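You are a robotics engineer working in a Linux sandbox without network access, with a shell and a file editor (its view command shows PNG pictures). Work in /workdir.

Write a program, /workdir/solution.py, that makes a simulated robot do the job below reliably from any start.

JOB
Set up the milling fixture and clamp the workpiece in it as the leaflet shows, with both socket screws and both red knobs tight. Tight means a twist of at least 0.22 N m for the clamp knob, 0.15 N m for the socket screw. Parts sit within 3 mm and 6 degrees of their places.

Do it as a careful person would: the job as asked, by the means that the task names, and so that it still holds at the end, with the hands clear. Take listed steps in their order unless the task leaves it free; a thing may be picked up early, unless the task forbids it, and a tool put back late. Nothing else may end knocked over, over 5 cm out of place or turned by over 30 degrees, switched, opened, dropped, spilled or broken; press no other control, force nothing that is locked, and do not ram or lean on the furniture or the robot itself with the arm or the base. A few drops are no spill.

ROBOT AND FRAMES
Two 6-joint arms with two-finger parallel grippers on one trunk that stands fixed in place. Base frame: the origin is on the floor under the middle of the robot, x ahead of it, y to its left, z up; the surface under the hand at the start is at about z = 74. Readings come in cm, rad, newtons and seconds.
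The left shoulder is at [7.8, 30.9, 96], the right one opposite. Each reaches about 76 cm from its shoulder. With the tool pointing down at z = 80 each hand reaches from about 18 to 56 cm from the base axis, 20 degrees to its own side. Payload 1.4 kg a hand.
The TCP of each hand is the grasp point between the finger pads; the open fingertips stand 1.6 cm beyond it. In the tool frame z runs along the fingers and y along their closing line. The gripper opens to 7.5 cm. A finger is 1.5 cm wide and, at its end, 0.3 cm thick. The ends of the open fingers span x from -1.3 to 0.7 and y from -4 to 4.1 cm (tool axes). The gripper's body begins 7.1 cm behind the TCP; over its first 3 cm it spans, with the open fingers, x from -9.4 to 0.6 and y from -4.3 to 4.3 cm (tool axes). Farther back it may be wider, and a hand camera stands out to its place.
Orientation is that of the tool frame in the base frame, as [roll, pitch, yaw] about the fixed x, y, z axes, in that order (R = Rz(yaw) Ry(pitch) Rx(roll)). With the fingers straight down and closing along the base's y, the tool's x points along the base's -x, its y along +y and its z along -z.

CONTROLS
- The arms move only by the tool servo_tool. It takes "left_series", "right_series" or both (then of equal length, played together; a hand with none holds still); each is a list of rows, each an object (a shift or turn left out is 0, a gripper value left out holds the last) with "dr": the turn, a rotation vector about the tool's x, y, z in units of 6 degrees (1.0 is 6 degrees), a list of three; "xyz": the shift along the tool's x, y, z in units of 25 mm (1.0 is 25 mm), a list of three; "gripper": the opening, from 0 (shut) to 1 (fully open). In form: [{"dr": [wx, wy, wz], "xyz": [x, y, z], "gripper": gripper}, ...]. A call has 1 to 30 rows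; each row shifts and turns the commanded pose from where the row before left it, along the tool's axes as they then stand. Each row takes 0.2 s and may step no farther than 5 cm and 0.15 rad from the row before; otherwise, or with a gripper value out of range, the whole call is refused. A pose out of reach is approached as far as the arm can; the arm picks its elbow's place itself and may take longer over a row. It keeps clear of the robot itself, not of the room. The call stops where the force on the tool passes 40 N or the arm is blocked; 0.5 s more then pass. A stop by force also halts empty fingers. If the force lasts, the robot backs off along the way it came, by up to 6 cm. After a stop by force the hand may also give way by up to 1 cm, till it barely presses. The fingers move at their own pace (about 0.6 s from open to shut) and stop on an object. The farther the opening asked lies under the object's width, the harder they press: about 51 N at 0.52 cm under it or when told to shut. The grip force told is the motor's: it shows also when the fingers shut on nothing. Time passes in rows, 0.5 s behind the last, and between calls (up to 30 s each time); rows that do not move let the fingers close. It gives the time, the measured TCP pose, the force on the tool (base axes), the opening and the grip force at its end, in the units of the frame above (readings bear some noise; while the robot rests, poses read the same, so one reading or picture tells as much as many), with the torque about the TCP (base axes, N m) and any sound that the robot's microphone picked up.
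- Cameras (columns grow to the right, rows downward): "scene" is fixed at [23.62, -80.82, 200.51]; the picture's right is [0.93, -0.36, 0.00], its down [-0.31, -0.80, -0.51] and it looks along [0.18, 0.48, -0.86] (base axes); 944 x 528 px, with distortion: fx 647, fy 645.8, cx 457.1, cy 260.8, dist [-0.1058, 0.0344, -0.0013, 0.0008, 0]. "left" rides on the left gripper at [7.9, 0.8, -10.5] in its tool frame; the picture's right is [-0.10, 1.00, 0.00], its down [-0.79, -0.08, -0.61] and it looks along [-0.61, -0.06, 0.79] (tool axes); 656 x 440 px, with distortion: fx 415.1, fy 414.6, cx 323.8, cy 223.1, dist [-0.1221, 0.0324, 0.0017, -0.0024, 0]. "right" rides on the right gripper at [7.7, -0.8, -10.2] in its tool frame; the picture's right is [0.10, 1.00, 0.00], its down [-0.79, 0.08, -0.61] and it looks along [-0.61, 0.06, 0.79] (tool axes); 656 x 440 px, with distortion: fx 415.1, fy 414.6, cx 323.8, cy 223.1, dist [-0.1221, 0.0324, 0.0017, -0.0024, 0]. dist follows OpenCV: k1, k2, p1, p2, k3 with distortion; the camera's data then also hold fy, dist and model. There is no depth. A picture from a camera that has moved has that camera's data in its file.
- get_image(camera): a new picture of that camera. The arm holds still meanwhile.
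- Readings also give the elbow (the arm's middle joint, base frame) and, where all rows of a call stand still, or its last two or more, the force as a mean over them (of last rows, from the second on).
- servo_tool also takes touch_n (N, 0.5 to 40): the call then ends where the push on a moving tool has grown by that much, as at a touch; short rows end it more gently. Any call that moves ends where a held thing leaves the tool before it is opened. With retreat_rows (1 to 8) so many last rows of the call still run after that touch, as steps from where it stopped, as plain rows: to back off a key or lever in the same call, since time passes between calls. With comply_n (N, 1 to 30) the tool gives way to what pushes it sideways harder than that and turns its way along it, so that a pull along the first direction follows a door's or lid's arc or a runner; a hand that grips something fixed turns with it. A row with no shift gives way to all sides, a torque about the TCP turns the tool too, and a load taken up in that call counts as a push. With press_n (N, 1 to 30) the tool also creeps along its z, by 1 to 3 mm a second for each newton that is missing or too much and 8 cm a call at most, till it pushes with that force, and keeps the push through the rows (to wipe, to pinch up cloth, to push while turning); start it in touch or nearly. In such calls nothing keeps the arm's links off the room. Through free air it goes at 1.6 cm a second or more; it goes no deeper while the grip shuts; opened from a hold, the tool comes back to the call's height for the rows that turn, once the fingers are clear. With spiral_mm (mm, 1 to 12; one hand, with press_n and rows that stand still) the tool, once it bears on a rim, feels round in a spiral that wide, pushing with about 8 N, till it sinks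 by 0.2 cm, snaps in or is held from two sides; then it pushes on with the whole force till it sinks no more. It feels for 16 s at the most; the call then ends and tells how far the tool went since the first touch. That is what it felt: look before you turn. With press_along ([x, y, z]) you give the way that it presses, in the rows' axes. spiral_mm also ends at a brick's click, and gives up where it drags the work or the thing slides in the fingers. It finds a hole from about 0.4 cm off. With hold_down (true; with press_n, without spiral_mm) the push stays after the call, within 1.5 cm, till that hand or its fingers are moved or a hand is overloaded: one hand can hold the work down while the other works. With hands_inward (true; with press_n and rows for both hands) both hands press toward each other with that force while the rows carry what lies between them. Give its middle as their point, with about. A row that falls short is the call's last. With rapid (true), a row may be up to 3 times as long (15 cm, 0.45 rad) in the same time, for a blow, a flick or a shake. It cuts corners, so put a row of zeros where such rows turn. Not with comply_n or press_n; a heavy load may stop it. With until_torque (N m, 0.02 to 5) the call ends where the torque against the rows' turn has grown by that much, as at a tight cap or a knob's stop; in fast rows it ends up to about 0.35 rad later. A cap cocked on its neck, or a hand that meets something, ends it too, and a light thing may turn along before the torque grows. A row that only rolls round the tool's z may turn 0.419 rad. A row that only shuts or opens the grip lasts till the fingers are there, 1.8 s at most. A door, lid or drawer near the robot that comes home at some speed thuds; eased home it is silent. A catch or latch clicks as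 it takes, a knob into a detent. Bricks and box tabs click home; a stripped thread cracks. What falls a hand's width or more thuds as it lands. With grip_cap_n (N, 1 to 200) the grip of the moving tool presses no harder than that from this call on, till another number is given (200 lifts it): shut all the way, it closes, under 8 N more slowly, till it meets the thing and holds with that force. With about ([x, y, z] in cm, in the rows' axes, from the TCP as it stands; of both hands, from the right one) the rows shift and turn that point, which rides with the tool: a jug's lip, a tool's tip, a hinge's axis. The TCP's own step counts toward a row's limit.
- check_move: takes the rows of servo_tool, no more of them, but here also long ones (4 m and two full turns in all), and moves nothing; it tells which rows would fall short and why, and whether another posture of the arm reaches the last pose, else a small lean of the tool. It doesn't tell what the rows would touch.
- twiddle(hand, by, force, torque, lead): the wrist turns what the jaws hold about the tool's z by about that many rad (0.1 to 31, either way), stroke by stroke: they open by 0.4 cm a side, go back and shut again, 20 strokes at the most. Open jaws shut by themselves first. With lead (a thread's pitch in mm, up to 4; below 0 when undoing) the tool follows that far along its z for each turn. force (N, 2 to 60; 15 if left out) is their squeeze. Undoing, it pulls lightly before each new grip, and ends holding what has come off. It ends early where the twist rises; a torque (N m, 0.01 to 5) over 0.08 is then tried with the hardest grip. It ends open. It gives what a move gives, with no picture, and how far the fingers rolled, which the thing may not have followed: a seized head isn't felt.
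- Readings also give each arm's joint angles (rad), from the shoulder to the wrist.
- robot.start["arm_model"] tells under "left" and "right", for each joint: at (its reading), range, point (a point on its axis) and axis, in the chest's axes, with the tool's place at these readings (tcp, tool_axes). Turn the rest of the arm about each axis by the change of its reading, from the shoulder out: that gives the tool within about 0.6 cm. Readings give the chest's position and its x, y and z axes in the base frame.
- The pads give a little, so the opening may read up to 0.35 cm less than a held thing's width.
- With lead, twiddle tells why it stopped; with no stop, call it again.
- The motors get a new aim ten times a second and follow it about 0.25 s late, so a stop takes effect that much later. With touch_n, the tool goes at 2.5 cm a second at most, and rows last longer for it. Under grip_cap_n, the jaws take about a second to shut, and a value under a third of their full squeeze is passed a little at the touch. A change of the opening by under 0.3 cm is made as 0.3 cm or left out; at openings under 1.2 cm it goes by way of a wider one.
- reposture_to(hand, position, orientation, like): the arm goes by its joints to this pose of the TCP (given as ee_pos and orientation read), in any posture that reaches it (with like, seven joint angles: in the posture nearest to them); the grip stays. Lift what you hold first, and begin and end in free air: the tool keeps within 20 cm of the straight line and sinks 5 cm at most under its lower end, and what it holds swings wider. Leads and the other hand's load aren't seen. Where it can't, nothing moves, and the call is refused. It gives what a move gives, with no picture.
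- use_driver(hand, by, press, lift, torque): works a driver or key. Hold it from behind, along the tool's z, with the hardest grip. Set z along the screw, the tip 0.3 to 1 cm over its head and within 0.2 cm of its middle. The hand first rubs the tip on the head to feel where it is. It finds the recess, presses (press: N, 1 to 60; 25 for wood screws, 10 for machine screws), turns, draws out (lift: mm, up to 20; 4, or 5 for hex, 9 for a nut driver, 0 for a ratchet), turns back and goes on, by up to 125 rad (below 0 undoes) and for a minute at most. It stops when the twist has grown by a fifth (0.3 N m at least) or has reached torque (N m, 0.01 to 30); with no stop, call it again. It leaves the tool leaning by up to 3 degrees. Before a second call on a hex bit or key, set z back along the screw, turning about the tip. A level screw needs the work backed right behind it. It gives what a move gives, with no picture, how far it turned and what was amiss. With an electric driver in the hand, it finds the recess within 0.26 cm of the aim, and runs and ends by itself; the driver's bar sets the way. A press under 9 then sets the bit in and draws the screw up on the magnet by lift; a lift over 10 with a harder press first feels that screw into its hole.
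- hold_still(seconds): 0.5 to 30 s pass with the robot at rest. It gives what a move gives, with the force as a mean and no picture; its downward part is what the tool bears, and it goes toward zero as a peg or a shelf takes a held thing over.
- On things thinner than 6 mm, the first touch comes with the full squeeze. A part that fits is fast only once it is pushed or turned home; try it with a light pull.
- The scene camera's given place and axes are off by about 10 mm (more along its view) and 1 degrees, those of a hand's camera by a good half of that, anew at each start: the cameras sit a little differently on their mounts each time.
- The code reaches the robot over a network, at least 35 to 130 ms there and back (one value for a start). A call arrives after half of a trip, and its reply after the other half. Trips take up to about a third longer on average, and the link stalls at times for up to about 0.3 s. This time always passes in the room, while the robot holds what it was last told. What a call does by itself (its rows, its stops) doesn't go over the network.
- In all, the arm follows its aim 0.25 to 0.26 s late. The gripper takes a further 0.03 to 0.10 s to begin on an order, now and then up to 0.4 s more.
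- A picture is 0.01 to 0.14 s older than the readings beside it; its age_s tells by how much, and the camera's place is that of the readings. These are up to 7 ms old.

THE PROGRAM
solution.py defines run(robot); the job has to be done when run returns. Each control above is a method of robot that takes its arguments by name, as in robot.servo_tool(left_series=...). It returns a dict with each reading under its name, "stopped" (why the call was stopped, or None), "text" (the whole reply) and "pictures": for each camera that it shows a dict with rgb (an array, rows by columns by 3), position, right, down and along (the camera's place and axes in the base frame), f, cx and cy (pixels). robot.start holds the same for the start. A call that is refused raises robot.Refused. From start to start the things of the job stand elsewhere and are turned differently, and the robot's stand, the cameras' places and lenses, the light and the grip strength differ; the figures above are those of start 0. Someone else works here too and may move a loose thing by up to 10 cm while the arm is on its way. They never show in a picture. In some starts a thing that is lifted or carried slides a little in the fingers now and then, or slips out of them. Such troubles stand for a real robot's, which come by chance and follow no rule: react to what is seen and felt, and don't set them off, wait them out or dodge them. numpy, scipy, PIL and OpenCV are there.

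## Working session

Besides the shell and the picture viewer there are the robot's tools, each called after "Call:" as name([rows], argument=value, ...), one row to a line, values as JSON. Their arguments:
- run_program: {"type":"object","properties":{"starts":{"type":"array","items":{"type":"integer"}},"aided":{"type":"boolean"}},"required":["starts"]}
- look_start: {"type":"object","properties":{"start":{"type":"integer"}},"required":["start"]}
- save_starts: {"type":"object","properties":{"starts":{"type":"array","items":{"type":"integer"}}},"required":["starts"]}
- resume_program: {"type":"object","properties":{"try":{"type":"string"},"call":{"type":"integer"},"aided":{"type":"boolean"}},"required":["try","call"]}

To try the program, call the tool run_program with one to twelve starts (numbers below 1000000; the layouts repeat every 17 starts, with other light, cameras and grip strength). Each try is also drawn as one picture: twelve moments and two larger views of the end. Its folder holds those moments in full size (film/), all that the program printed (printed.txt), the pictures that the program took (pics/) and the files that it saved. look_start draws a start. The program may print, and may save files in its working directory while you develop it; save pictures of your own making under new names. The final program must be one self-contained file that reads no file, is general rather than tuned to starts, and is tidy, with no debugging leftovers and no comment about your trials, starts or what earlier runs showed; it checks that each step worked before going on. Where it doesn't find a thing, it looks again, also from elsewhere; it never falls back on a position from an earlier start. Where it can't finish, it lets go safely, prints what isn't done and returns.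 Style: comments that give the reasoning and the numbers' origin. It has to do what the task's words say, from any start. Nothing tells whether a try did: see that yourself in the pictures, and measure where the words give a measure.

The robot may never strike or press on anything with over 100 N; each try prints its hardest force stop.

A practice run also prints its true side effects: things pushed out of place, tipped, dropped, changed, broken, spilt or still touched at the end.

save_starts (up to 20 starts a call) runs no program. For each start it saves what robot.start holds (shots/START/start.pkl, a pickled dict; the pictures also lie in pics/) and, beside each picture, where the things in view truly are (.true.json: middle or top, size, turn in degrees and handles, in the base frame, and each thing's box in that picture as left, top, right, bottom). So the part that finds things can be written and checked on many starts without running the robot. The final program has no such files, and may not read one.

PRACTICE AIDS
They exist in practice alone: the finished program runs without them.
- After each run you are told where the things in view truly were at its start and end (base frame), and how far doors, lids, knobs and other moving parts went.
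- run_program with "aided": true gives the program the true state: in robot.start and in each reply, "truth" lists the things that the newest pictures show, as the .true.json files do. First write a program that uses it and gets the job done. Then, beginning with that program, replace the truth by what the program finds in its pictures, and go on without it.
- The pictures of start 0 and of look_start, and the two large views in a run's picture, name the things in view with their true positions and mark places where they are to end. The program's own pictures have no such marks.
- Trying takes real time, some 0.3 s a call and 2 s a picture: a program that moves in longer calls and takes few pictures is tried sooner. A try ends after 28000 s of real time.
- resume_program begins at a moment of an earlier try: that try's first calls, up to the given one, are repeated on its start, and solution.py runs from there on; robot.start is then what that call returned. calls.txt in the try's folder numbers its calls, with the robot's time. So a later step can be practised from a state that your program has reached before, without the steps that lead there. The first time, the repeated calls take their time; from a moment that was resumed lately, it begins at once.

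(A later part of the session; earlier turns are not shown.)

```bash
cd /workdir && cat dev/src/30_view.py dev/src/40_shapes.py
```

```text
# --------------------------------------------------------------------------- pictures

GAMMA = 2.2


def camera_pose(shot):
    axes = np.array([shot["right"], shot["down"], shot["along"]], float).T
    return pose(shot["position"], rot(rotvec(axes)))


class Picture:
    """A pinhole picture. It has `camera`, `focal`, `middle`, `size`, `image` and `open`."""

    def pixels(self, X):
        """Pixels of points in the camera's frame."""
        return X[..., :2] / np.maximum(X[..., 2:], .5) * self.focal + self.middle

    def project(self, X):
        return self.pixels(apply(inv(self.camera), X))

    def rays(self, pixels):
        """Directions in the camera's frame."""
        flat = (np.asarray(pixels, float) - self.middle) / self.focal
        return np.concatenate([flat, np.ones(flat.shape[:-1] + (1,))], -1)

    def on_level(self, pixels, z):
        """Where the pixels' rays meet the height z."""
        C = self.camera
        d = self.rays(pixels) @ C[:3, :3].T
        return C[:3, 3] + d * ((z - C[2, 3]) / np.minimum(d[..., 2:], -1e-3))

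    def shows(self, X):
        return sample(self.open, self.project(X), cv2.INTER_NEAREST) > 0

    def paint(self, clouds, grow=0):
        """A mask of the outlines of convex point clouds, given in the camera's frame."""
        mask = np.zeros(self.size[::-1], np.uint8)
        for X in clouds:
            if X[:, 2].max() > 1:
                hull = cv2.convexHull(np.round(self.pixels(X) * 8).astype(np.int32))
                cv2.fillConvexPoly(mask, hull, 1, shift=3)
                if grow:
                    cv2.polylines(mask, [hull], True, 1, 2 * grow + 1, shift=3)
        return mask

    def covered(self, things, grow=0):
        seen = inv(self.camera)
        return self.paint([apply(seen @ thing.T, piece.points) for thing in things for piece in thing.shape.pieces], grow)


class View(Picture):
    """A hand camera's picture, freed of distortion, with the arm's state at that time."""

    BORDER = np.array([36, 24])     # room for the corners, which the undistortion draws out

    def __init__(self, arm, shot):
        self.arm, self.links, self.opening = arm, arm.links(), arm.opening
        self.mend = pose(arm.shift)     # what the calibration misses here
        self.focal = np.array([shot["f"], shot["fy"]])
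        self.middle = np.array([shot["cx"], shot["cy"]]) + self.BORDER
        self.size = np.array(shot["rgb"].shape[1::-1]) + 2 * self.BORDER
        lens = lambda c: np.array([[shot["f"], 0, c[0]], [0, shot["fy"], c[1]], [0, 0, 1]])
        maps = cv2.initUndistortRectifyMap(lens(self.middle - self.BORDER), np.array(shot["dist"], float),
                                           None, lens(self.middle), tuple(self.size), cv2.CV_32FC1)
        rgb = np.ascontiguousarray(shot["rgb"], np.uint8)
        self.rgb = cv2.remap(rgb, *maps, cv2.INTER_CUBIC, borderMode=cv2.BORDER_REPLICATE)
        self.inside = cv2.remap(np.ones(rgb.shape[:2], np.uint8), *maps, cv2.INTER_NEAREST) > 0

    @property
    def tool(self):
        return self.mend @ self.arm.stand @ self.arm.chain.tool(self.arm.true(self.links))

    @property
    def camera(self):
        return self.tool @ self.arm.eye

    def free(self, grow):
        """The pixels that the hand itself doesn't cover."""
        return self.inside & (self.paint([apply(inv(self.arm.eye), X) for X in hand_outline(self.opening)], grow) == 0)

    def open(self):
        return self.free(4)

    def image(self):
        return cv2.GaussianBlur(self.rgb.astype(np.float32) ** GAMMA, (0, 0), .7) ** (1 / GAMMA)


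class Patch(Picture):
    """A view redrawn on the xy plane of a frame, `half` cm to each side, `step` cm a pixel."""

    def __init__(self, view, frame, half, step):
        self.view, self.frame, self.step = view, frame, step
        camera = view.camera
        eye = apply(inv(frame), [camera[:3, 3]])[0]
        self.camera = pose(camera[:3, 3], frame[:3, :3] * [1, -1, -1])
        self.size = 2 * np.ceil(np.broadcast_to(half, 2) / step).astype(int) + 1
        self.focal, self.middle = eye[2] / step, (self.size - 1) / 2 + eye[:2] * [1, -1] / step
        ends = np.array([[0, 0], [1, 0], [1, 1], [0, 1]], np.float32) * self.size
        seen = self.rays(ends) @ self.camera[:3, :3].T @ camera[:3, :3]
        square = (seen * np.r_[view.focal, 1] + seen[:, 2:] * np.r_[view.middle, 0])
        self.warp = np.linalg.lstsq(np.c_[ends, np.ones(4)], square, rcond=None)[0].T
        self.fine = int(np.clip(step * view.focal[0] / norm(eye) + .5, 1, 5))
        ahead = np.tensordot(self.warp[2, :2], np.meshgrid(*map(np.arange, self.size)), 1) + self.warp[2, 2] > 0
        self.open = (self.redrawn(view.open) > .9) & ahead

    def redrawn(self, image):
        """Drawn finer first and then averaged, so that nothing thin is lost."""
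        k = self.fine
        warp = self.warp @ [[1 / k, 0, .5 / k - .5], [0, 1 / k, .5 / k - .5], [0, 0, 1]]
        fine = cv2.warpPerspective(image.astype(np.float32, copy=False), warp, tuple(self.size * k),
                                   flags=cv2.INTER_LINEAR | cv2.WARP_INVERSE_MAP)
        return cv2.resize(fine, tuple(self.size), interpolation=cv2.INTER_AREA)

    def image(self):
        return self.redrawn(self.view.image)

    def place(self, column, row):
        return apply(self.frame, [level((np.array([column, row]) - (self.size - 1) / 2) * [1, -1] * self.step)])[0]


def sample(image, pixels, method=cv2.INTER_LINEAR):
    """The image's values at pixels (... x 2); 0 outside it."""
    flat = np.asarray(pixels, np.float32).reshape(-1, 2)
    wide = np.resize(flat, (len(flat) // 1024 + 1, 1024, 2))     # remap takes no longer rows
    values = cv2.remap(image.view(np.uint8) if image.dtype == bool else image, wide, None, method)
    return values.reshape(-1, *image.shape[2:])[:len(flat)].reshape(pixels.shape[:-1] + image.shape[2:])


def coloured(image, table, colour):
    """The pixels of a colour. Judged against the table's, which takes out light and cast.

    The bounds lie between the clusters that the things form in log(R/G) and log(B/G).
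    """
    shade = image / table + .03
    red, blue, light = np.log(shade[..., 0] / shade[..., 1]), np.log(shade[..., 2] / shade[..., 1]), shade.mean(-1)
    grey = (abs(red) < .3) & (abs(blue) < .3)
    return {"red": (red > .45) & (blue > -.35),
            "blue": (blue > .35) & (red < -.15),
            "yellow": (blue < -.62) & (red > .05),
            "wood": (blue > -.7) & (blue < -.17) & (red > .14) & (red < .6),
            "black": grey & (light < np.where(red + blue > .08, .7, .45)),
            "steel": grey & (red + blue > .07) & (light > .35),
            "table": (abs(red) < .04) & (abs(blue) < .05) & (light > .45)}[colour]


def find_edges(image, pixels, normals, contrast, reach):
    """Search along each normal for a clear step nearby; gives its offset (px) and its height.

    `contrast` weighs the channels of a step outward; where it is zero any step counts.
    """
    offsets = np.arange(-reach - 1, reach + 1.01, .5)
    along = normals[:, None, ::-1] * [1, -1]
    across = pixels[:, None] + offsets[:, None] * normals[:, None]
    profile = sum(sample(image, across + k * along) ** GAMMA for k in (-1, 0, 1)) / 3
    # Only in linear light does a blurred edge stay in its place; the scale is kept as in the picture.
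    profile /= GAMMA * (profile.mean(1, keepdims=True) + 500) ** (1 - 1 / GAMMA)
    slope = profile[:, 2:] - profile[:, :-2]
    step = np.where(contrast.any(1)[:, None], (slope * contrast[:, None]).sum(2), norm(slope))
    a, b, c = step[:, :-2], step[:, 1:-1], step[:, 2:]
    peaks = np.where((b >= a) & (b >= c) & (b > 0), b, 0)
    row, best = np.arange(len(step)), (peaks / (peaks + 25) * np.exp(-(offsets[2:-2] / reach) ** 2)).argmax(1)
    a, b, c = a[row, best], b[row, best], c[row, best]
    return offsets[best + 2] + .5 * np.clip(.5 * (a - c) / np.minimum(a - 2 * b + c, -1e-6), -1, 1), peaks[row, best]


def edge_rows(view, camera, X, normals, pivot):
    """How far points move along their picture normals (px) for a nudge about the pivot."""
    Y = apply(inv(camera), X)
    flat = normals * view.focal / Y[:, 2:]
    g = np.c_[flat, -(flat * Y[:, :2]).sum(1) / Y[:, 2]] @ camera[:3, :3].T
    return np.c_[g, np.cross(X - pivot, g)]


# --------------------------------------------------------------------------- shapes
# All sizes (cm) were measured on the things themselves. The plate, in its own frame:

POST_HOLES = np.array([[0, 10.8], [0, -10.8]])          # blue rings
PIN_HOLES = np.array([[1.5, 3.8], [-1.5, -3.8]])        # yellow rings
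BUTTON_HOLES = np.array([[-1.5, 3.8], [1.5, -3.8]])     # black rings
BALL_HOLES = np.array([[6.6, -5.8]])                    # white ring
TAPPED_HOLES = np.array([[6.6, 6.4], [6.6, 2.8]])
STUDS = np.array([[0, 7.8], [0, -7.8]])
HOLES = np.vstack([POST_HOLES, PIN_HOLES, BUTTON_HOLES, BALL_HOLES, TAPPED_HOLES])
PLATE_X, PLATE_Y = (-5, 9), (-13, 13)
RING_RADIUS, RING_HEIGHT = .87, .06
STUD_TOP = 6.3

# A finger, in the tool frame, is a plate: straight on the camera's side, slanting on the other.
FINGER = np.array([[1.6, -.7, .3],          # z, its edge away from the camera, thickness
                   [-1, -3.2, .6],
                   [-5, -7.3, 1.9],
                   [-7.1, -9.4, 1.9]])
FINGER_EDGE = .7
FINGERTIPS = np.array([[.62, -3.9, 1.48], [.62, 3.9, 1.48]])    # the open fingers' corners


def level(xy, z=0.):
    xy = np.asarray(xy, float)
    return np.concatenate([xy, np.full(xy.shape[:-1] + (1,), z)], -1)


def circle(count):
    angle = np.arange(count) * 2 * np.pi / count
    return np.c_[np.cos(angle), np.sin(angle), 0 * angle]


def corners(x, y, z):
    return np.array(list(itertools.product(x, y, z)), float)


def hand_outline(opening):
    """Convex point clouds that cover what the hand camera sees of the hand."""
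    clouds = [corners((-9.4, 1.3), (-6, 6), (-5.9, -9))]
    for side in (-1, 1):
        rings = [corners((back, FINGER_EDGE), side * (opening / 2 + np.array([0, thick])), [z])
                 for z, back, thick in FINGER]
        clouds += [np.vstack(pair) for pair in zip(rings, rings[1:])]
    return clouds


def hand_balls(opening, shut=None):
    """Balls (x, y, z, radius) that fill the hand, its fingers anywhere from `shut` to `opening`.

    Those far from the fingertips are 0.6 cm too large: small turns move them more.
    """
    balls = []
    inner = opening if shut is None else shut
    for z in (1.45, 1, .5, 0, -.6, -1.3, -2.1, -3, -4, -5.2, -6.4):
        back, thick = (np.interp(-z, -FINGER[:, 0], FINGER[:, k]) for k in (1, 2))
        r = thick / 2
        for x in np.linspace(back + r, FINGER_EDGE - r, int((FINGER_EDGE - back) / (.45 + 1.2 * r)) + 2):
            for y in np.linspace(inner, opening, int((opening - inner) / (1.2 + 2 * r) + .9) + 1) / 2 + r:
                balls += [[x, y, z, r], [x, -y, z, r]]
    balls += [[*p, 2.1] for p in corners(np.linspace(-7.9, -.8, 4), np.linspace(-4, 4, 5), [-8.6])]
    balls += [[-4.4, 0, z, 4.6] for z in (-13, -16.6)]                      # motor and wrist
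    balls += [[*(p @ turn(1, rad(37.6)) + [8.6, 0, -11.4]), 1] for p in corners((-.8, .8), (-1.4, 0, 1.4), (-.8, .8))]   # camera
    balls += [[x, 0, -12.5, 2] for x in (1.5, 4, 6.5)]                      # its stalk
    return np.array(balls)


class Piece:
    """A convex piece of a thing, with its faces' planes and points along its edges."""

    def __init__(self, colour, points, turned=False):
        self.colour, self.points, self.turned = colour, np.asarray(points, float), turned
        low, high = self.points.min(0), self.points.max(0)
        self.middle, self.half = (low + high) / 2, (high - low) / 2
        hull = ConvexHull(self.points)
        self.planes = np.unique(hull.equations.round(6), axis=0)
        # Each row of `edges`: a point, the edge's direction and length there, its two faces' normals.
        edges = []
        for face, corner in np.argwhere(hull.neighbors > np.arange(len(hull.neighbors))[:, None]):
            normals = hull.equations[[face, hull.neighbors[face, corner]], :3]
            if normals[0] @ normals[1] < .9999:
                a, b = self.points[np.delete(hull.simplices[face], corner)]
                count = min(int(norm(b - a) / .2) + 1, 40)
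                edges += [np.r_[a + (b - a) * (k + .5) / count, (b - a) / count, normals.ravel()] for k in range(count)]
        self.edges = np.array(edges)

    def distance(self, X):
        """Distance of points from the box or cylinder round the piece; below 0 inside."""
        if self.colour == "paper":
            return (X @ self.planes[:, :3].T + self.planes[:, 3]).max(-1)
        d = abs(X - self.middle)
        if self.turned:
            d = np.stack([np.hypot(d[..., 0], d[..., 1]), d[..., 2]], -1) - self.half[::2]
        else:
            d = d - self.half
        return norm(np.maximum(d, 0)) + np.minimum(d.max(-1), 0)

    def hides(self, eye, X):
        """Whether the piece lies between the eye and each point."""
        height = self.planes[:, :3] @ eye + self.planes[:, 3] + .02
        slope = (X - eye) @ self.planes[:, :3].T
        with np.errstate(divide="ignore", invalid="ignore"):
            crossing = -height / slope
        enters = np.where(slope < 0, crossing, 0).max(1, initial=0)
        return enters < np.where(slope >= 0, crossing, 1).min(1, initial=1)


def turned(colour, *profile, at=(0, 0)):
    """A piece from its (radius, height) pairs."""
    return Piece(colour, np.vstack([r * circle(24) + [*at, z] for r, z in profile]), True)


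def block(colour, x, y, z):
    return Piece(colour, corners(x, y, z))


def box(colour, length, width, height):
    return block(colour, (-length / 2, length / 2), (-width / 2, width / 2), (0, height))


class Shape:
    """A kind of thing, the right way up, with the origin in the middle of its underside.

    `holes` are (x, y, radius), right through. `folds` is how many turned copies look the
    same; 0 for a round thing. `rests` are the (roll, pitch) in degrees at which it can lie.
    """

    def __init__(self, name, pieces, holes=(), folds=1, rests=(), colour=None):
        self.name, self.pieces, self.holes, self.folds = name, pieces, holes, folds
        self.rests = [turn(1, rad(pitch)) @ turn(0, rad(roll)) for roll, pitch in ((0, 0), *rests)]
        self.colour = colour or pieces[-1].colour
        self.points = np.vstack([piece.points for piece in pieces])
        self.middle = (self.points.min(0) + self.points.max(0)) / 2
        self.radius = norm(self.points - self.middle).max()
        self.height = self.points[:, 2].max()
        ring = circle(20)
        rims = [np.c_[[x, y, z] + r * ring, np.cross(EZ, ring) * r * np.pi / 10, np.tile(np.r_[up, up], (20, 1))]
                for x, y, r in holes for z, up in ((self.height, EZ), (0, -EZ))]
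        # Bare steel mirrors the table and hardly shows: beside a coloured piece its edges count half.
        faint = lambda piece: np.repeat([1, .5 if piece.colour == "steel" != self.colour else 1, 1, 1], 3)
        self.edges = np.vstack([piece.edges * faint(piece) for piece in pieces] + rims)
        # Some points all over its outside, for the clearance when it is carried.
        self.skin = self.edges[np.unique(np.round(self.edges[:, :3] / .7), axis=0, return_index=True)[1], :3]

    def resting(self, R, place):
        """The pose with the axes R whose middle is over `place` and whose lowest point is at its height."""
        T = pose(place - R @ self.middle, R)
        return shifted(T, EZ * (place[2] - apply(T, self.points)[:, 2].min()))

    def attitudes(self, step=10, rests=None):
        """The different ways it can lie, every so many degrees."""
        for rest in rests or self.rests:
            span = 360 if abs(rest[2, 2]) < .99 else 360 / self.folds if self.folds else 1
            yield from turn(2, rad(np.arange(0, span, step))) @ rest

    def outline(self, eye):
        """The edges that show from a point: outlines, creases over 35 degrees and holes' rims."""
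        X, first, second = self.edges[:, :3], self.edges[:, 6:9], self.edges[:, 9:]
        a, b = ((eye - X) * first).sum(1) > 0, ((eye - X) * second).sum(1) > 0
        bend = (first * second).sum(1)
        edges = self.edges[(a != b) | (a & ((bend < .82) | (bend > .9999)))]
        for piece in self.pieces if len(self.pieces) > 1 else ():
            edges = edges[~piece.hides(eye, edges[:, :3])]
        return edges


class Thing:
    def __init__(self, shape, T):
        self.shape, self.T = shape, T

    @property
    def middle(self):
        return apply(self.T, [self.shape.middle])[0]

    def distance(self, X):
        X = apply(inv(self.T), X)
        return np.min([piece.distance(X) for piece in self.shape.pieces], axis=0)

    def hides(self, eye, X):
        eye, X = apply(inv(self.T), [eye])[0], apply(inv(self.T), X)
        return np.any([piece.hides(eye, X) for piece in self.shape.pieces], axis=0)


def peg(name, colour, top, *more):
    """The pins, buttons, posts and the ball all have the same shank and the same collar."""
    return Shape(name, [turned("steel", (.42, 0), (.5, .08), (.5, 1.2)), turned(colour, (.8, 1.2), (.8, top)), *more],
                 folds=0, rests=[(0, 90)] + [(0, 180)] * (not more), colour=colour)


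BUTTON = peg("rest button", "black", 2.4)
POST = peg("heel post", "blue", 4.2)
PIN = peg("shoulder pin", "yellow", 2.4, turned("yellow", (.49, 2.4), (.49, 3.3), (.42, 3.6), (.27, 3.9)))
BALL = peg("tooling ball", "steel", 2.4, turned("steel", (.3, 2.4), (.3, 3.1)),
           turned("steel", *[(.6 * np.sin(a), 3.6 - .6 * np.cos(a)) for a in np.linspace(.4, 2.95, 7)]))
SCREW = Shape("socket screw", [turned("black", (.27, 0), (.39, .12), (.39, 2.2)), turned("black", (.65, 2.2), (.65, 3))],
              folds=0, rests=[(0, 81), (0, 180)])
WASHER = Shape("washer", [turned("yellow", (1.1, 0), (1.1, .8))], [(0, 0, .47)], folds=0)
LOBES = circle(48) * (1.65 + .15 * np.cos(np.arange(48) * np.pi / 4))[:, None]
KNOB = Shape("clamp knob", [turned("steel", (.9, 0), (.9, 1.1)),
                            Piece("red", np.vstack([size * LOBES + z * EZ for size, z in
                                                    ((.92, 1.1), (1, 1.23), (1, 2.2), (.9, 2.4))]), True)],
             folds=6, rests=[(0, 180), (90, 0)])
# A convex piece spans the hollows between the lobes; no edge is to be seen there.
KNOB.edges = KNOB.edges[(np.cos(6 * np.arctan2(*KNOB.edges[:, 1::-1].T)) > -.1) | (norm(KNOB.edges[:, :2]) < 1)]
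BLOCK = Shape("setting block", [box("yellow", 6, 2.4, 1.6)], [(-1.8, 0, .5), (1.8, 0, .5)], folds=2, rests=[(90, 0)])
WORKPIECE = Shape("workpiece", [box("steel", 11.2, 5.6, 1.8)], [(0, 0, 1.5), (3.8, -1.5, .55), (-3.8, 1.5, .55)], folds=2)
STRAP = Shape("strap clamp", [Piece("black", np.vstack([corners((-4.1, 3.5), (-1.2, 1.2), (0, .6)),     # nose at +x
                                                        corners((-4.1, 2.3), (-1.2, 1.2), [1.2])]))],
              [(0, 0, .53)], rests=[(180, 0), (90, 0), (-90, 0)])

# Things that are only in the way.
PLUG_BLOCK = Shape("plug block", [box("wood", 18, 8.8, 2)], folds=2)
KEY_BLOCK = Shape("key block", [box("wood", 17, 5, 3)], folds=2)
KEY = Shape("hex key", [turned("steel", (.35, 0), (.35, 8.2)), block("yellow", (-3.6, 3.6), (-.9, .9), (8.2, 10))], folds=2)
LEAFLET = Shape("leaflet", [Piece("paper", np.vstack([corners((0, 20), (-21.5, 21.5), [0]),     # from its foot
                                                      corners((12, 14), (-21.5, 21.5), [27])]))])
PLATE = Shape("plate", [block("plate", PLATE_X, PLATE_Y, (TABLE, 0)),
                        block("plate", PLATE_X, (-15, 15), (TABLE, TABLE + .6))])
STUD = Shape("stud", [turned("steel", (.4, 0), (.4, STUD_TOP - .1), (.3, STUD_TOP))])
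TRUNK = Shape("trunk", [block("black", (-15, 14), (-44, 44), (0, 91)),      # in the base frame
                        block("black", (-15, 6), (-7, 7), (0, 170))])
HAND = Shape("hand", [block("black", (-9.4, 1), (-6, 6), (-21, 1.6)), block("black", (0, 10), (-2, 2), (-14, -10))])
# Until it has been looked at, all up to 14 cm over the table or over 62 cm ahead counts as taken.
UNSEEN = Shape("unseen", [block("black", (18, 120), (-120, 120), (0, 88)),
                          block("black", (62, 120), (-120, 120), (0, 170))])
```

```bash
cd /workdir && cat dev/src/50_calib.py dev/src/55_fit.py
```

```text
# --------------------------------------------------------------------------- calibration

def plate_edges():
    """Rows of a point on the rings' or the top's outline, its tangent and its colour step."""
    ring = circle(24)
    steps = [[.6, .2, -.8]] * 2 + [[-.6, -.3, .75]] * 2 + [[.58] * 3] * 2 + [[-.58] * 3]
    edges = [np.c_[level(hole, RING_HEIGHT) + RING_RADIUS * ring, np.cross(EZ, ring), np.tile(step, (24, 1))]
             for hole, step in zip(HOLES, steps)]
    top = corners(PLATE_X, PLATE_Y, [0])[[0, 2, 3, 1, 0]]
    for a, b in zip(top, top[1:]):
        edges.append(np.c_[a + np.linspace(.03, .97, 30)[:, None] * (b - a),
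                           np.tile(np.r_[unit(b - a), 0, 0, 0], (30, 1))])
    return np.vstack(edges)


PLATE_EDGES = plate_edges()


def dark_spots(view):
    value = cv2.GaussianBlur(view.rgb.max(2), (0, 0), .8).astype(np.float32) + 6
    around = cv2.morphologyEx(value, cv2.MORPH_CLOSE, np.ones((35, 35), np.uint8))
    _, _, stats, middles = cv2.connectedComponentsWithStats(((value < .55 * around) & view.free(10)).view(np.uint8))
    area = stats[:, 4]
    return middles[(area > 12) & (area < 1200) & (area > .45 * stats[:, 2] * stats[:, 3])]


def match_holes(view):
    """A rough camera pose from the pattern of the plate's holes, or None.

    The arm's readings may be 6 degrees off, so the pattern is allowed to be shifted freely,
    turned somewhat and scaled by a quarter.
    """
    spots = dark_spots(view)
    if len(spots) < 5:
        return None
    seen, holes = view.on_level(spots, 0)[:, :2] @ [1, 1j], HOLES @ [1, 1j]
    best = 0, None
    for a, b in itertools.combinations(holes, 2):
        factor = (seen[None] - seen[:, None]) / (b - a)
        first, second = np.nonzero((abs(abs(factor) - 1.02) < .22) & (abs(np.angle(factor)) < .5))
        if abs(b - a) > 6 and len(first):
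            guess = seen[first, None] + factor[first, second, None] * (holes - a)
            apart = abs(guess[..., None] - seen)
            score = np.exp(-(apart.min(2) / .6) ** 2).sum(1)
            best = max(best, (score.max(), apart[score.argmax()]), key=lambda x: x[0])
    if best[0] < 3.8:
        return None
    near, which = best[1].min(1) < 1, best[1].argmin(1)
    camera = shifted(view.camera, level([(s := (holes - seen[which])[near].mean()).real, s.imag]))
    for reach in (10, 5):
        if near.sum() < 5:
            return None
        miss = lambda v: np.r_[(view.pixels(apply(inv(nudged(camera, v)), level(HOLES[near])))
                                - spots[which[near]]).ravel(), v[:3] * .2, v[3:] * 5]
        camera = nudged(camera, least_squares(miss, np.zeros(6), loss="soft_l1").x)
        apart = norm(view.pixels(apply(inv(camera), level(HOLES)))[:, None] - spots)
        near, which = apart.min(1) < reach, apart.argmin(1)
    return camera


def fit_camera(view, camera, edges, reaches, doubt):
    """Refine a camera pose, which may be `doubt` cm off, on edges whose places are known.

    Gives the pose, its information matrix, and the number and the share of edges that agree.
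    """
    shown = sample(view.free(10), view.pixels(apply(inv(camera), edges[:, :3])), cv2.INTER_NEAREST) > 0
    X, tangent, contrast = np.hsplit(edges[shown], 3)
    if len(X) < 20:
        return camera, np.zeros((6, 6)), 0, 0
    start, prior = camera, np.diag([1., 1, 1, 400, 400, 400]) / doubt ** 2
    for reach in reaches:
        at = view.pixels(apply(inv(camera), X))
        normals = unit(view.pixels(apply(inv(camera), X + .01 * tangent)) - at)[:, ::-1] * [-1, 1]
        offset, height = find_edges(view.image, at, normals, contrast, reach)
        weight = (height > 4) / (1 + (offset * 4 / reach) ** 2)
        J = -edge_rows(view, camera, X, normals, camera[:3, 3])
        information = J.T * weight @ J
        camera = nudged(camera, np.linalg.solve(information + prior,
                                                J.T @ (weight * offset) + prior @ gap(start, camera)))
    good = ((abs(offset) < .6) & (height > 4)).sum()
    return camera, information, good, good / len(X)


def fingertip_pixels(views):
    """The open fingers' corners in the picture; they are what is dark in nearly all views."""
    grey = np.percentile([view.image.mean(2) for view in views], 75, axis=0)
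    tips = []
    for u, v in np.round(views[0].pixels(apply(inv(views[0].arm.eye), FINGERTIPS))).astype(int):
        left, top = u - 65, v - 70
        window = grey[top:top + 150, left:left + 130]
        middle = (np.median(window[:15]) + np.percentile(window[-30:], 20)) / 2
        _, labels, stats, _ = cv2.connectedComponentsWithStats((window < middle).view(np.uint8))
        finger = 1 + stats[1:, 4].argmax()
        row = top + stats[finger, 1]
        column = left + int(round(np.nonzero(labels[row - top + 1] == finger)[0].mean()))
        light = np.median(grey[row - 8:row - 3, column - 8:column + 9])
        dark = np.percentile(grey[row + 4:row + 10, column - 2:column + 3], 30)
        cover = np.clip((light - grey[row - 4:row + 8, column - 10:column + 11]) / (light - dark), 0, 1)
        rows = np.arange(row - 4, row + 8)
        edge = np.interp(.5, np.maximum.accumulate(cover[:, 9:12].mean(1)), rows)
        mass = np.clip(cover - .2, 1e-6, .6)
        tips.append([column + np.interp(edge + 3, rows, mass @ np.arange(-10, 11) / mass.sum(1)), edge])
    return views[0].rays(tips)[:, :2]


class Calibration:
    """Works out the robot's true geometry from pictures of the plate and of the fingertips.

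    For each arm: the joints' zeros, their flex under weight, and the camera's seat. For
    both: where the robot stands. The priors are the sizes of error that the task states.
    """

    ARM_PRIOR = np.r_[[.035] * 6, 1e-5, .015, .015, .03, .03, 1e-5, [.6] * 3, [.012] * 3]
    STAND_PRIOR = np.array([100, 100, 1, .006, .01, .3])
    NOISE = np.diag([.025] * 3 + [.0008] * 3) ** 2      # what the model leaves unexplained

    def __init__(self, arms):
        self.arms = arms
        self.nominal = [(arm.stand, arm.eye) for arm in arms]
        self.sights = {arm.side: [] for arm in arms}
        self.tips = {}
        self.values = np.zeros(6 + 18 * len(arms))

    def add(self, view, camera, information):
        spread = np.linalg.inv(information + 1e-3 * np.eye(6)) * .5 + self.NOISE
        self.sights[view.arm.side].append((view.links, camera, np.linalg.cholesky(np.linalg.inv(spread)).T))

    def misses(self, values):
        misses = [values]
        for arm, (stand, eye), own in zip(self.arms, self.nominal, values[6:].reshape(-1, 18) * self.ARM_PRIOR):
            arm.stand = nudged(stand, values[:6] * self.STAND_PRIOR)
            arm.zero, arm.flex, arm.eye = own[:6], own[6:12], nudged(eye, own[12:])
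            if self.sights[arm.side]:
                links, cameras, weights = map(np.array, zip(*self.sights[arm.side]))
                miss = (weights @ gap(arm.tool(arm.true(links)) @ arm.eye, cameras)[..., None])[..., 0]
                misses.append((miss / (1 + (norm(miss)[:, None] / 8) ** 2) ** .35).ravel())
            if arm.side in self.tips:
                X = apply(inv(arm.eye), FINGERTIPS)
                misses.append((X[:, :2] / X[:, 2:] - self.tips[arm.side]).ravel() / .0015)
        return np.concatenate(misses)

    def solve(self):
        self.values = least_squares(self.misses, self.values, x_scale="jac", max_nfev=40).x
        self.misses(self.values)


# --------------------------------------------------------------------------- fitting a shape to pictures

def shown_edges(picture, thing, others=()):
    """The thing's edges that a picture should show: points, pixels, normals and lengths (px)."""
    camera = picture.camera
    edges = thing.shape.outline(apply(inv(thing.T), [camera[:3, 3]])[0])
    X, seen = apply(thing.T, edges[:, :3]), inv(camera) @ thing.T
    at = picture.pixels(apply(seen, edges[:, :3]))
    step = picture.pixels(apply(seen, edges[:, :3] + edges[:, 3:6])) - at
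    shown = sample(picture.open, at, cv2.INTER_NEAREST) > 0
    for other in others:
        shown &= ~other.hides(camera[:3, 3], X)
    return X[shown], at[shown], unit(step[shown])[:, ::-1] * [-1, 1], norm(step[shown])


def in_front(picture, thing, others):
    """Those of the other things that may hide some of a thing."""
    sight = np.linspace(thing.middle, picture.camera[:3, 3], 25)
    return [other for other in others if other is not thing and other.distance(sight).min() < thing.shape.radius + .5]


def edge_field(image, table):
    """Two layers: the edges' doubled direction, at full length where they are clear."""
    dx, dy = (cv2.Sobel(image, cv2.CV_32F, *order, scale=1 / 8) for order in ((1, 0), (0, 1)))
    xx, yy, xy = (dx * dx).sum(2), (dy * dy).sum(2), (dx * dy).sum(2)
    return (np.dstack([xx - yy, 2 * xy]) / (xx + yy + (.045 * table.mean()) ** 2)[..., None]).astype(np.float32)


def doubled(normals):
    return np.stack([normals[..., 0] ** 2 - normals[..., 1] ** 2, 2 * normals[..., 0] * normals[..., 1]], -1)


def features(patch, colour):
    """Three layers: the edge field and the colour's mask."""
    table = patch.view.arm.table
    inner = cv2.erode(patch.open.view(np.uint8), np.ones((3, 3), np.uint8))
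    # Shadows pass for black too, so that colour counts the more the darker it is.
    worth = np.clip(1.6 - 3.5 * (patch.image / table).mean(2), 0, 1) if colour == "black" else 1.
    layers = np.dstack([edge_field(cv2.GaussianBlur(patch.image, (0, 0), .7), table),
                        np.where(coloured(patch.image, table, colour), worth, -1)])
    return (layers * inner[..., None]).astype(np.float32)


def likeness(patch, layers, thing, reach, others=()):
    """How well the picture fits the thing (1 at best), for each shift of up to `reach` pixels."""
    _, at, normals, length = shown_edges(patch, thing, others)
    template = np.zeros_like(layers)
    column, row = np.round(at).astype(int).T
    np.add.at(template[..., :2], (row, column), doubled(normals) * length[:, None] * .5 / (length.sum() + 10))
    seen = inv(patch.camera) @ thing.T
    own = patch.paint([apply(seen, piece.points) for piece in thing.shape.pieces if piece.colour == thing.shape.colour])
    whole = patch.covered([thing])
    around = cv2.dilate(own, np.ones((7, 7), np.uint8)) > cv2.dilate(own, np.ones((3, 3), np.uint8))
    inside = own > patch.paint([apply(seen, [x, y, thing.shape.height] + r * circle(12)) for x, y, r in thing.shape.holes])
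    clear = patch.covered(others) == 0
    for mask, sign in ((inside & clear, 1), (around & clear & (whole == 0), -1)):
        template[..., 2] += mask * (sign * .25 / (mask.sum() + 5))
    return cv2.matchTemplate(layers, np.ascontiguousarray(template[reach:-reach, reach:-reach]), cv2.TM_CCORR)


def best_match(views, shape, poses, reach, others=(), plane=np.eye(3), slop=.25):
    """Which of the poses, shifted by up to `reach` cm in a plane, fits the views best.

    The poses lie near one another. The views may disagree by `slop` cm. Gives the score and the thing.
    """
    step = shape.radius / 16
    things = [Thing(shape, T) for T in poses]
    frame = pose(np.mean([thing.middle for thing in things], 0), plane)
    pixels, spread = int(reach / step) + 1, np.ones((2 * int(slop / step + .5) + 1,) * 2, np.uint8)
    scores = 0
    for view in views:
        steepness = max(unit(view.camera[:3, 3] - frame[:3, 3]) @ plane[:, 2], .5)
        patch = Patch(view, frame, reach + 1.3 * shape.radius / steepness, step)
        layers, hiding = features(patch, shape.colour), in_front(view, things[0], others)
        maps = [likeness(patch, layers, thing, pixels, hiding) for thing in things]
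        scores = scores + np.array([.9 * cv2.dilate(m, spread) + .1 * cv2.GaussianBlur(m, (0, 0), 2) for m in maps])
    which, row, column = np.unravel_index(scores.argmax(), scores.shape)
    return scores.max() / len(views), Thing(shape, shifted(poses[which], plane @ [column - pixels, pixels - row, 0] * step))


def facing(view, place):
    """Axes whose z points from a place to the camera."""
    z = unit(view.camera[:3, 3] - place)
    x = unit(np.cross(z, view.camera[:3, 1]))
    return np.c_[x, np.cross(z, x), z]


def fit_edges(picture, thing, freedom, reaches, others=()):
    """Move a thing until its edges lie on those in a picture.

    The columns of `freedom` (6 x n) are the nudges about its middle that it is likely to need.
    Gives the share of its edges that agree.
    """
    start, pivot, amounts = thing.T, thing.middle, np.zeros(freedom.shape[1])
    camera = picture.camera
    for reach in reaches:
        X, at, normals, length = shown_edges(picture, thing, others)
        if len(X) < 8:
            return 0
        offset, height = find_edges(picture.image, at, normals, np.zeros((len(X), 3)), reach)
        weight = np.minimum(length / 6, 1) * np.clip(height / 10 - .4, 0, 1) / (1 + (offset * 2 / reach) ** 2) ** 2 * 9 / reach ** 2
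        J = edge_rows(picture, camera, X, normals, thing.middle) @ freedom
        amounts = amounts + np.linalg.solve(J.T * weight @ J + np.eye(len(amounts)), J.T @ (weight * offset) - amounts)
        nudge = freedom @ amounts
        thing.T = shifted(about(pivot, rot(nudge[3:])) @ start, nudge[:3])
    return length @ ((abs(offset) < .9) & (height > 7)) / length.sum()


def refine(view, thing, freedom, others=()):
    """Fit a thing that `best_match` has placed; gives the share of its edges that agree."""
    coarse = max(thing.shape.radius / 8 * view.focal[0] / norm(view.camera[:3, 3] - thing.middle), 5)
    return fit_edges(view, thing, freedom, np.r_[np.geomspace(coarse, 2, 10).round(), 2, 2], in_front(view, thing, others))


def register(view, marks, others, near):
    """Mend a close view's pose on the plate and on `marks`, things whose places are exact.

    Edges count the more the closer they are to the point `near`. Tells whether it worked.
    """
    camera = view.camera
    eye = camera[:3, 3]
    edges = [(PLATE_EDGES, None)]
    for mark in marks:
        own = mark.shape.outline(apply(inv(mark.T), [eye])[0])
        edges.append((np.c_[apply(mark.T, own[:, :3]), unit(own[:, 3:6]) @ mark.T[:3, :3].T, 0 * own[:, :3]], mark))
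    edges = np.vstack([own[~np.any([other.hides(eye, own[:, :3] + slack) for other in (*marks, *others)
                                    if other is not mark for slack in .12 * circle(4)], axis=0)] for own, mark in edges])
    edges = edges[view.shows(edges[:, :3]) & (edges[:, 2] > -.05)]
    # First the shift across the line of sight is searched for, as the calibration may be 5 mm off here.
    X, steps = apply(inv(camera), edges[:, :3]), np.arange(-.6, .61, .04)
    normals = unit(view.project(edges[:, :3] + .01 * edges[:, 3:6]) - view.pixels(X))[:, ::-1] * [-1, 1]
    shifts = corners(steps, steps, [0]) @ (camera[:3, :3].T @ facing(view, near)).T
    field = cv2.GaussianBlur(edge_field(view.image, view.arm.table) * view.open[..., None], (0, 0), 1)
    weight = 1 / (1 + (norm(edges[:, :3] - near) / 8) ** 2)
    score = (sample(field, view.pixels(X - shifts[:, None])) * doubled(normals)).sum(2) @ weight
    shift = shifts[(score * (1 - .3 * norm(shifts) ** 2)).argmax()]
    camera, information, good, share = fit_camera(view, camera @ pose(shift), edges, (4, 4, 3, 3, 2, 2), .12)
    if good > 25 and share > .3:
        view.mend = camera @ inv(view.camera) @ view.mend
        view.arm.shift = near - apply(inv(view.mend), [near])[0]
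    return good, share


ON_TABLE = np.diag([.6, .6, .15, .02, .02, .12])        # how far a resting thing's fit may yet move


def recognise(view, thing, reach, heights, others):
    """The best fits of a thing: about as it is thought to lie, and in each way that it can lie within `reach` cm.

    Gives (quality, thing) pairs, best first; the quality is the mean of the match and of the
    share of edges that agree.
    """
    shape, plane, fits = thing.shape, facing(view, thing.middle), []
    searches = [([thing.T], .5)] + [([shape.resting(R, level(thing.middle[:2], z)) for R in shape.attitudes(rests=[rest])], reach)
                                    for rest, z in itertools.product(shape.rests, heights)]
    for poses, reach in searches:
        score, seen = best_match([view], shape, poses, reach, others, plane, 0)
        # It was shifted across the line of sight; along that line it gets back to its height.
        sight = seen.middle - view.camera[:3, 3]
        seen.T = shifted(seen.T, sight * np.clip((poses[0][2, 3] - seen.T[2, 3]) / min(sight[2], -1), -.3, .3))
        if score > .2:
            turns = rad([-10, -5, 0, 5, 10] if shape.folds or abs(seen.T[2, 2]) < .9 else [0])
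            score, seen = best_match([view], shape, [about(seen.middle, R) @ seen.T for R in turn(2, turns)], .3, others, plane, 0)
            score += refine(view, seen, ON_TABLE, others)
        fits.append((score / 2, seen))
    return sorted(fits, key=lambda fit: -fit[0])


def fit_in_hand(view, shape, grasp, others=()):
    """Where a part sits between the fingers; the pads leave it only their own plane to move in.

    Gives the share of its edges that agree, and its pose in the tool frame.
    """
    tool = view.tool
    x, y, z = tool[:3, :3].T
    pivot = tool[:3, 3] + z
    across = np.cross(y, unit(pivot - view.camera[:3, 3]))
    field = cv2.GaussianBlur(edge_field(view.image, view.arm.table) * view.open[..., None], (0, 0), 1)
    freedom = np.zeros((6, 5))
    freedom[:3, :3], freedom[3:, 3], freedom[3:, 4] = np.c_[.15 * x, .03 * y, .15 * z], .05 * y, .005 * z
    steps, fits = np.arange(-.8, .81, .04), []
    for angle in rad(np.arange(-30, 31, 5)):
        thing = Thing(shape, about(pivot, rot(y * angle)) @ tool @ grasp)
        X, _, normals, length = shown_edges(view, thing, others)
        found = (sample(field, view.project(X + steps[:, None, None] * across)) * doubled(normals)).sum(2)
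        score = found @ length / (length.sum() + 10) * (1 - .4 * abs(steps))
        thing.T = shifted(thing.T, steps[score.argmax()] * across)
        fits.append((score.max() * (1 - .5 * abs(angle)), angle, thing))
    rated = []
    for _, angle, thing in sorted(fits, key=lambda fit: -fit[0] - (abs(fit[1]) < .01))[:4]:
        share = fit_edges(view, thing, freedom, (5, 4, 4, 3, 3, 2, 2, 2), others)
        change = gap(thing.T, tool @ grasp)
        rated.append((share - .3 * norm(change[3:]) - .05 * norm(change[:3]), share, inv(tool) @ thing.T))
    return max(rated, key=lambda fit: fit[0])[1:]
```

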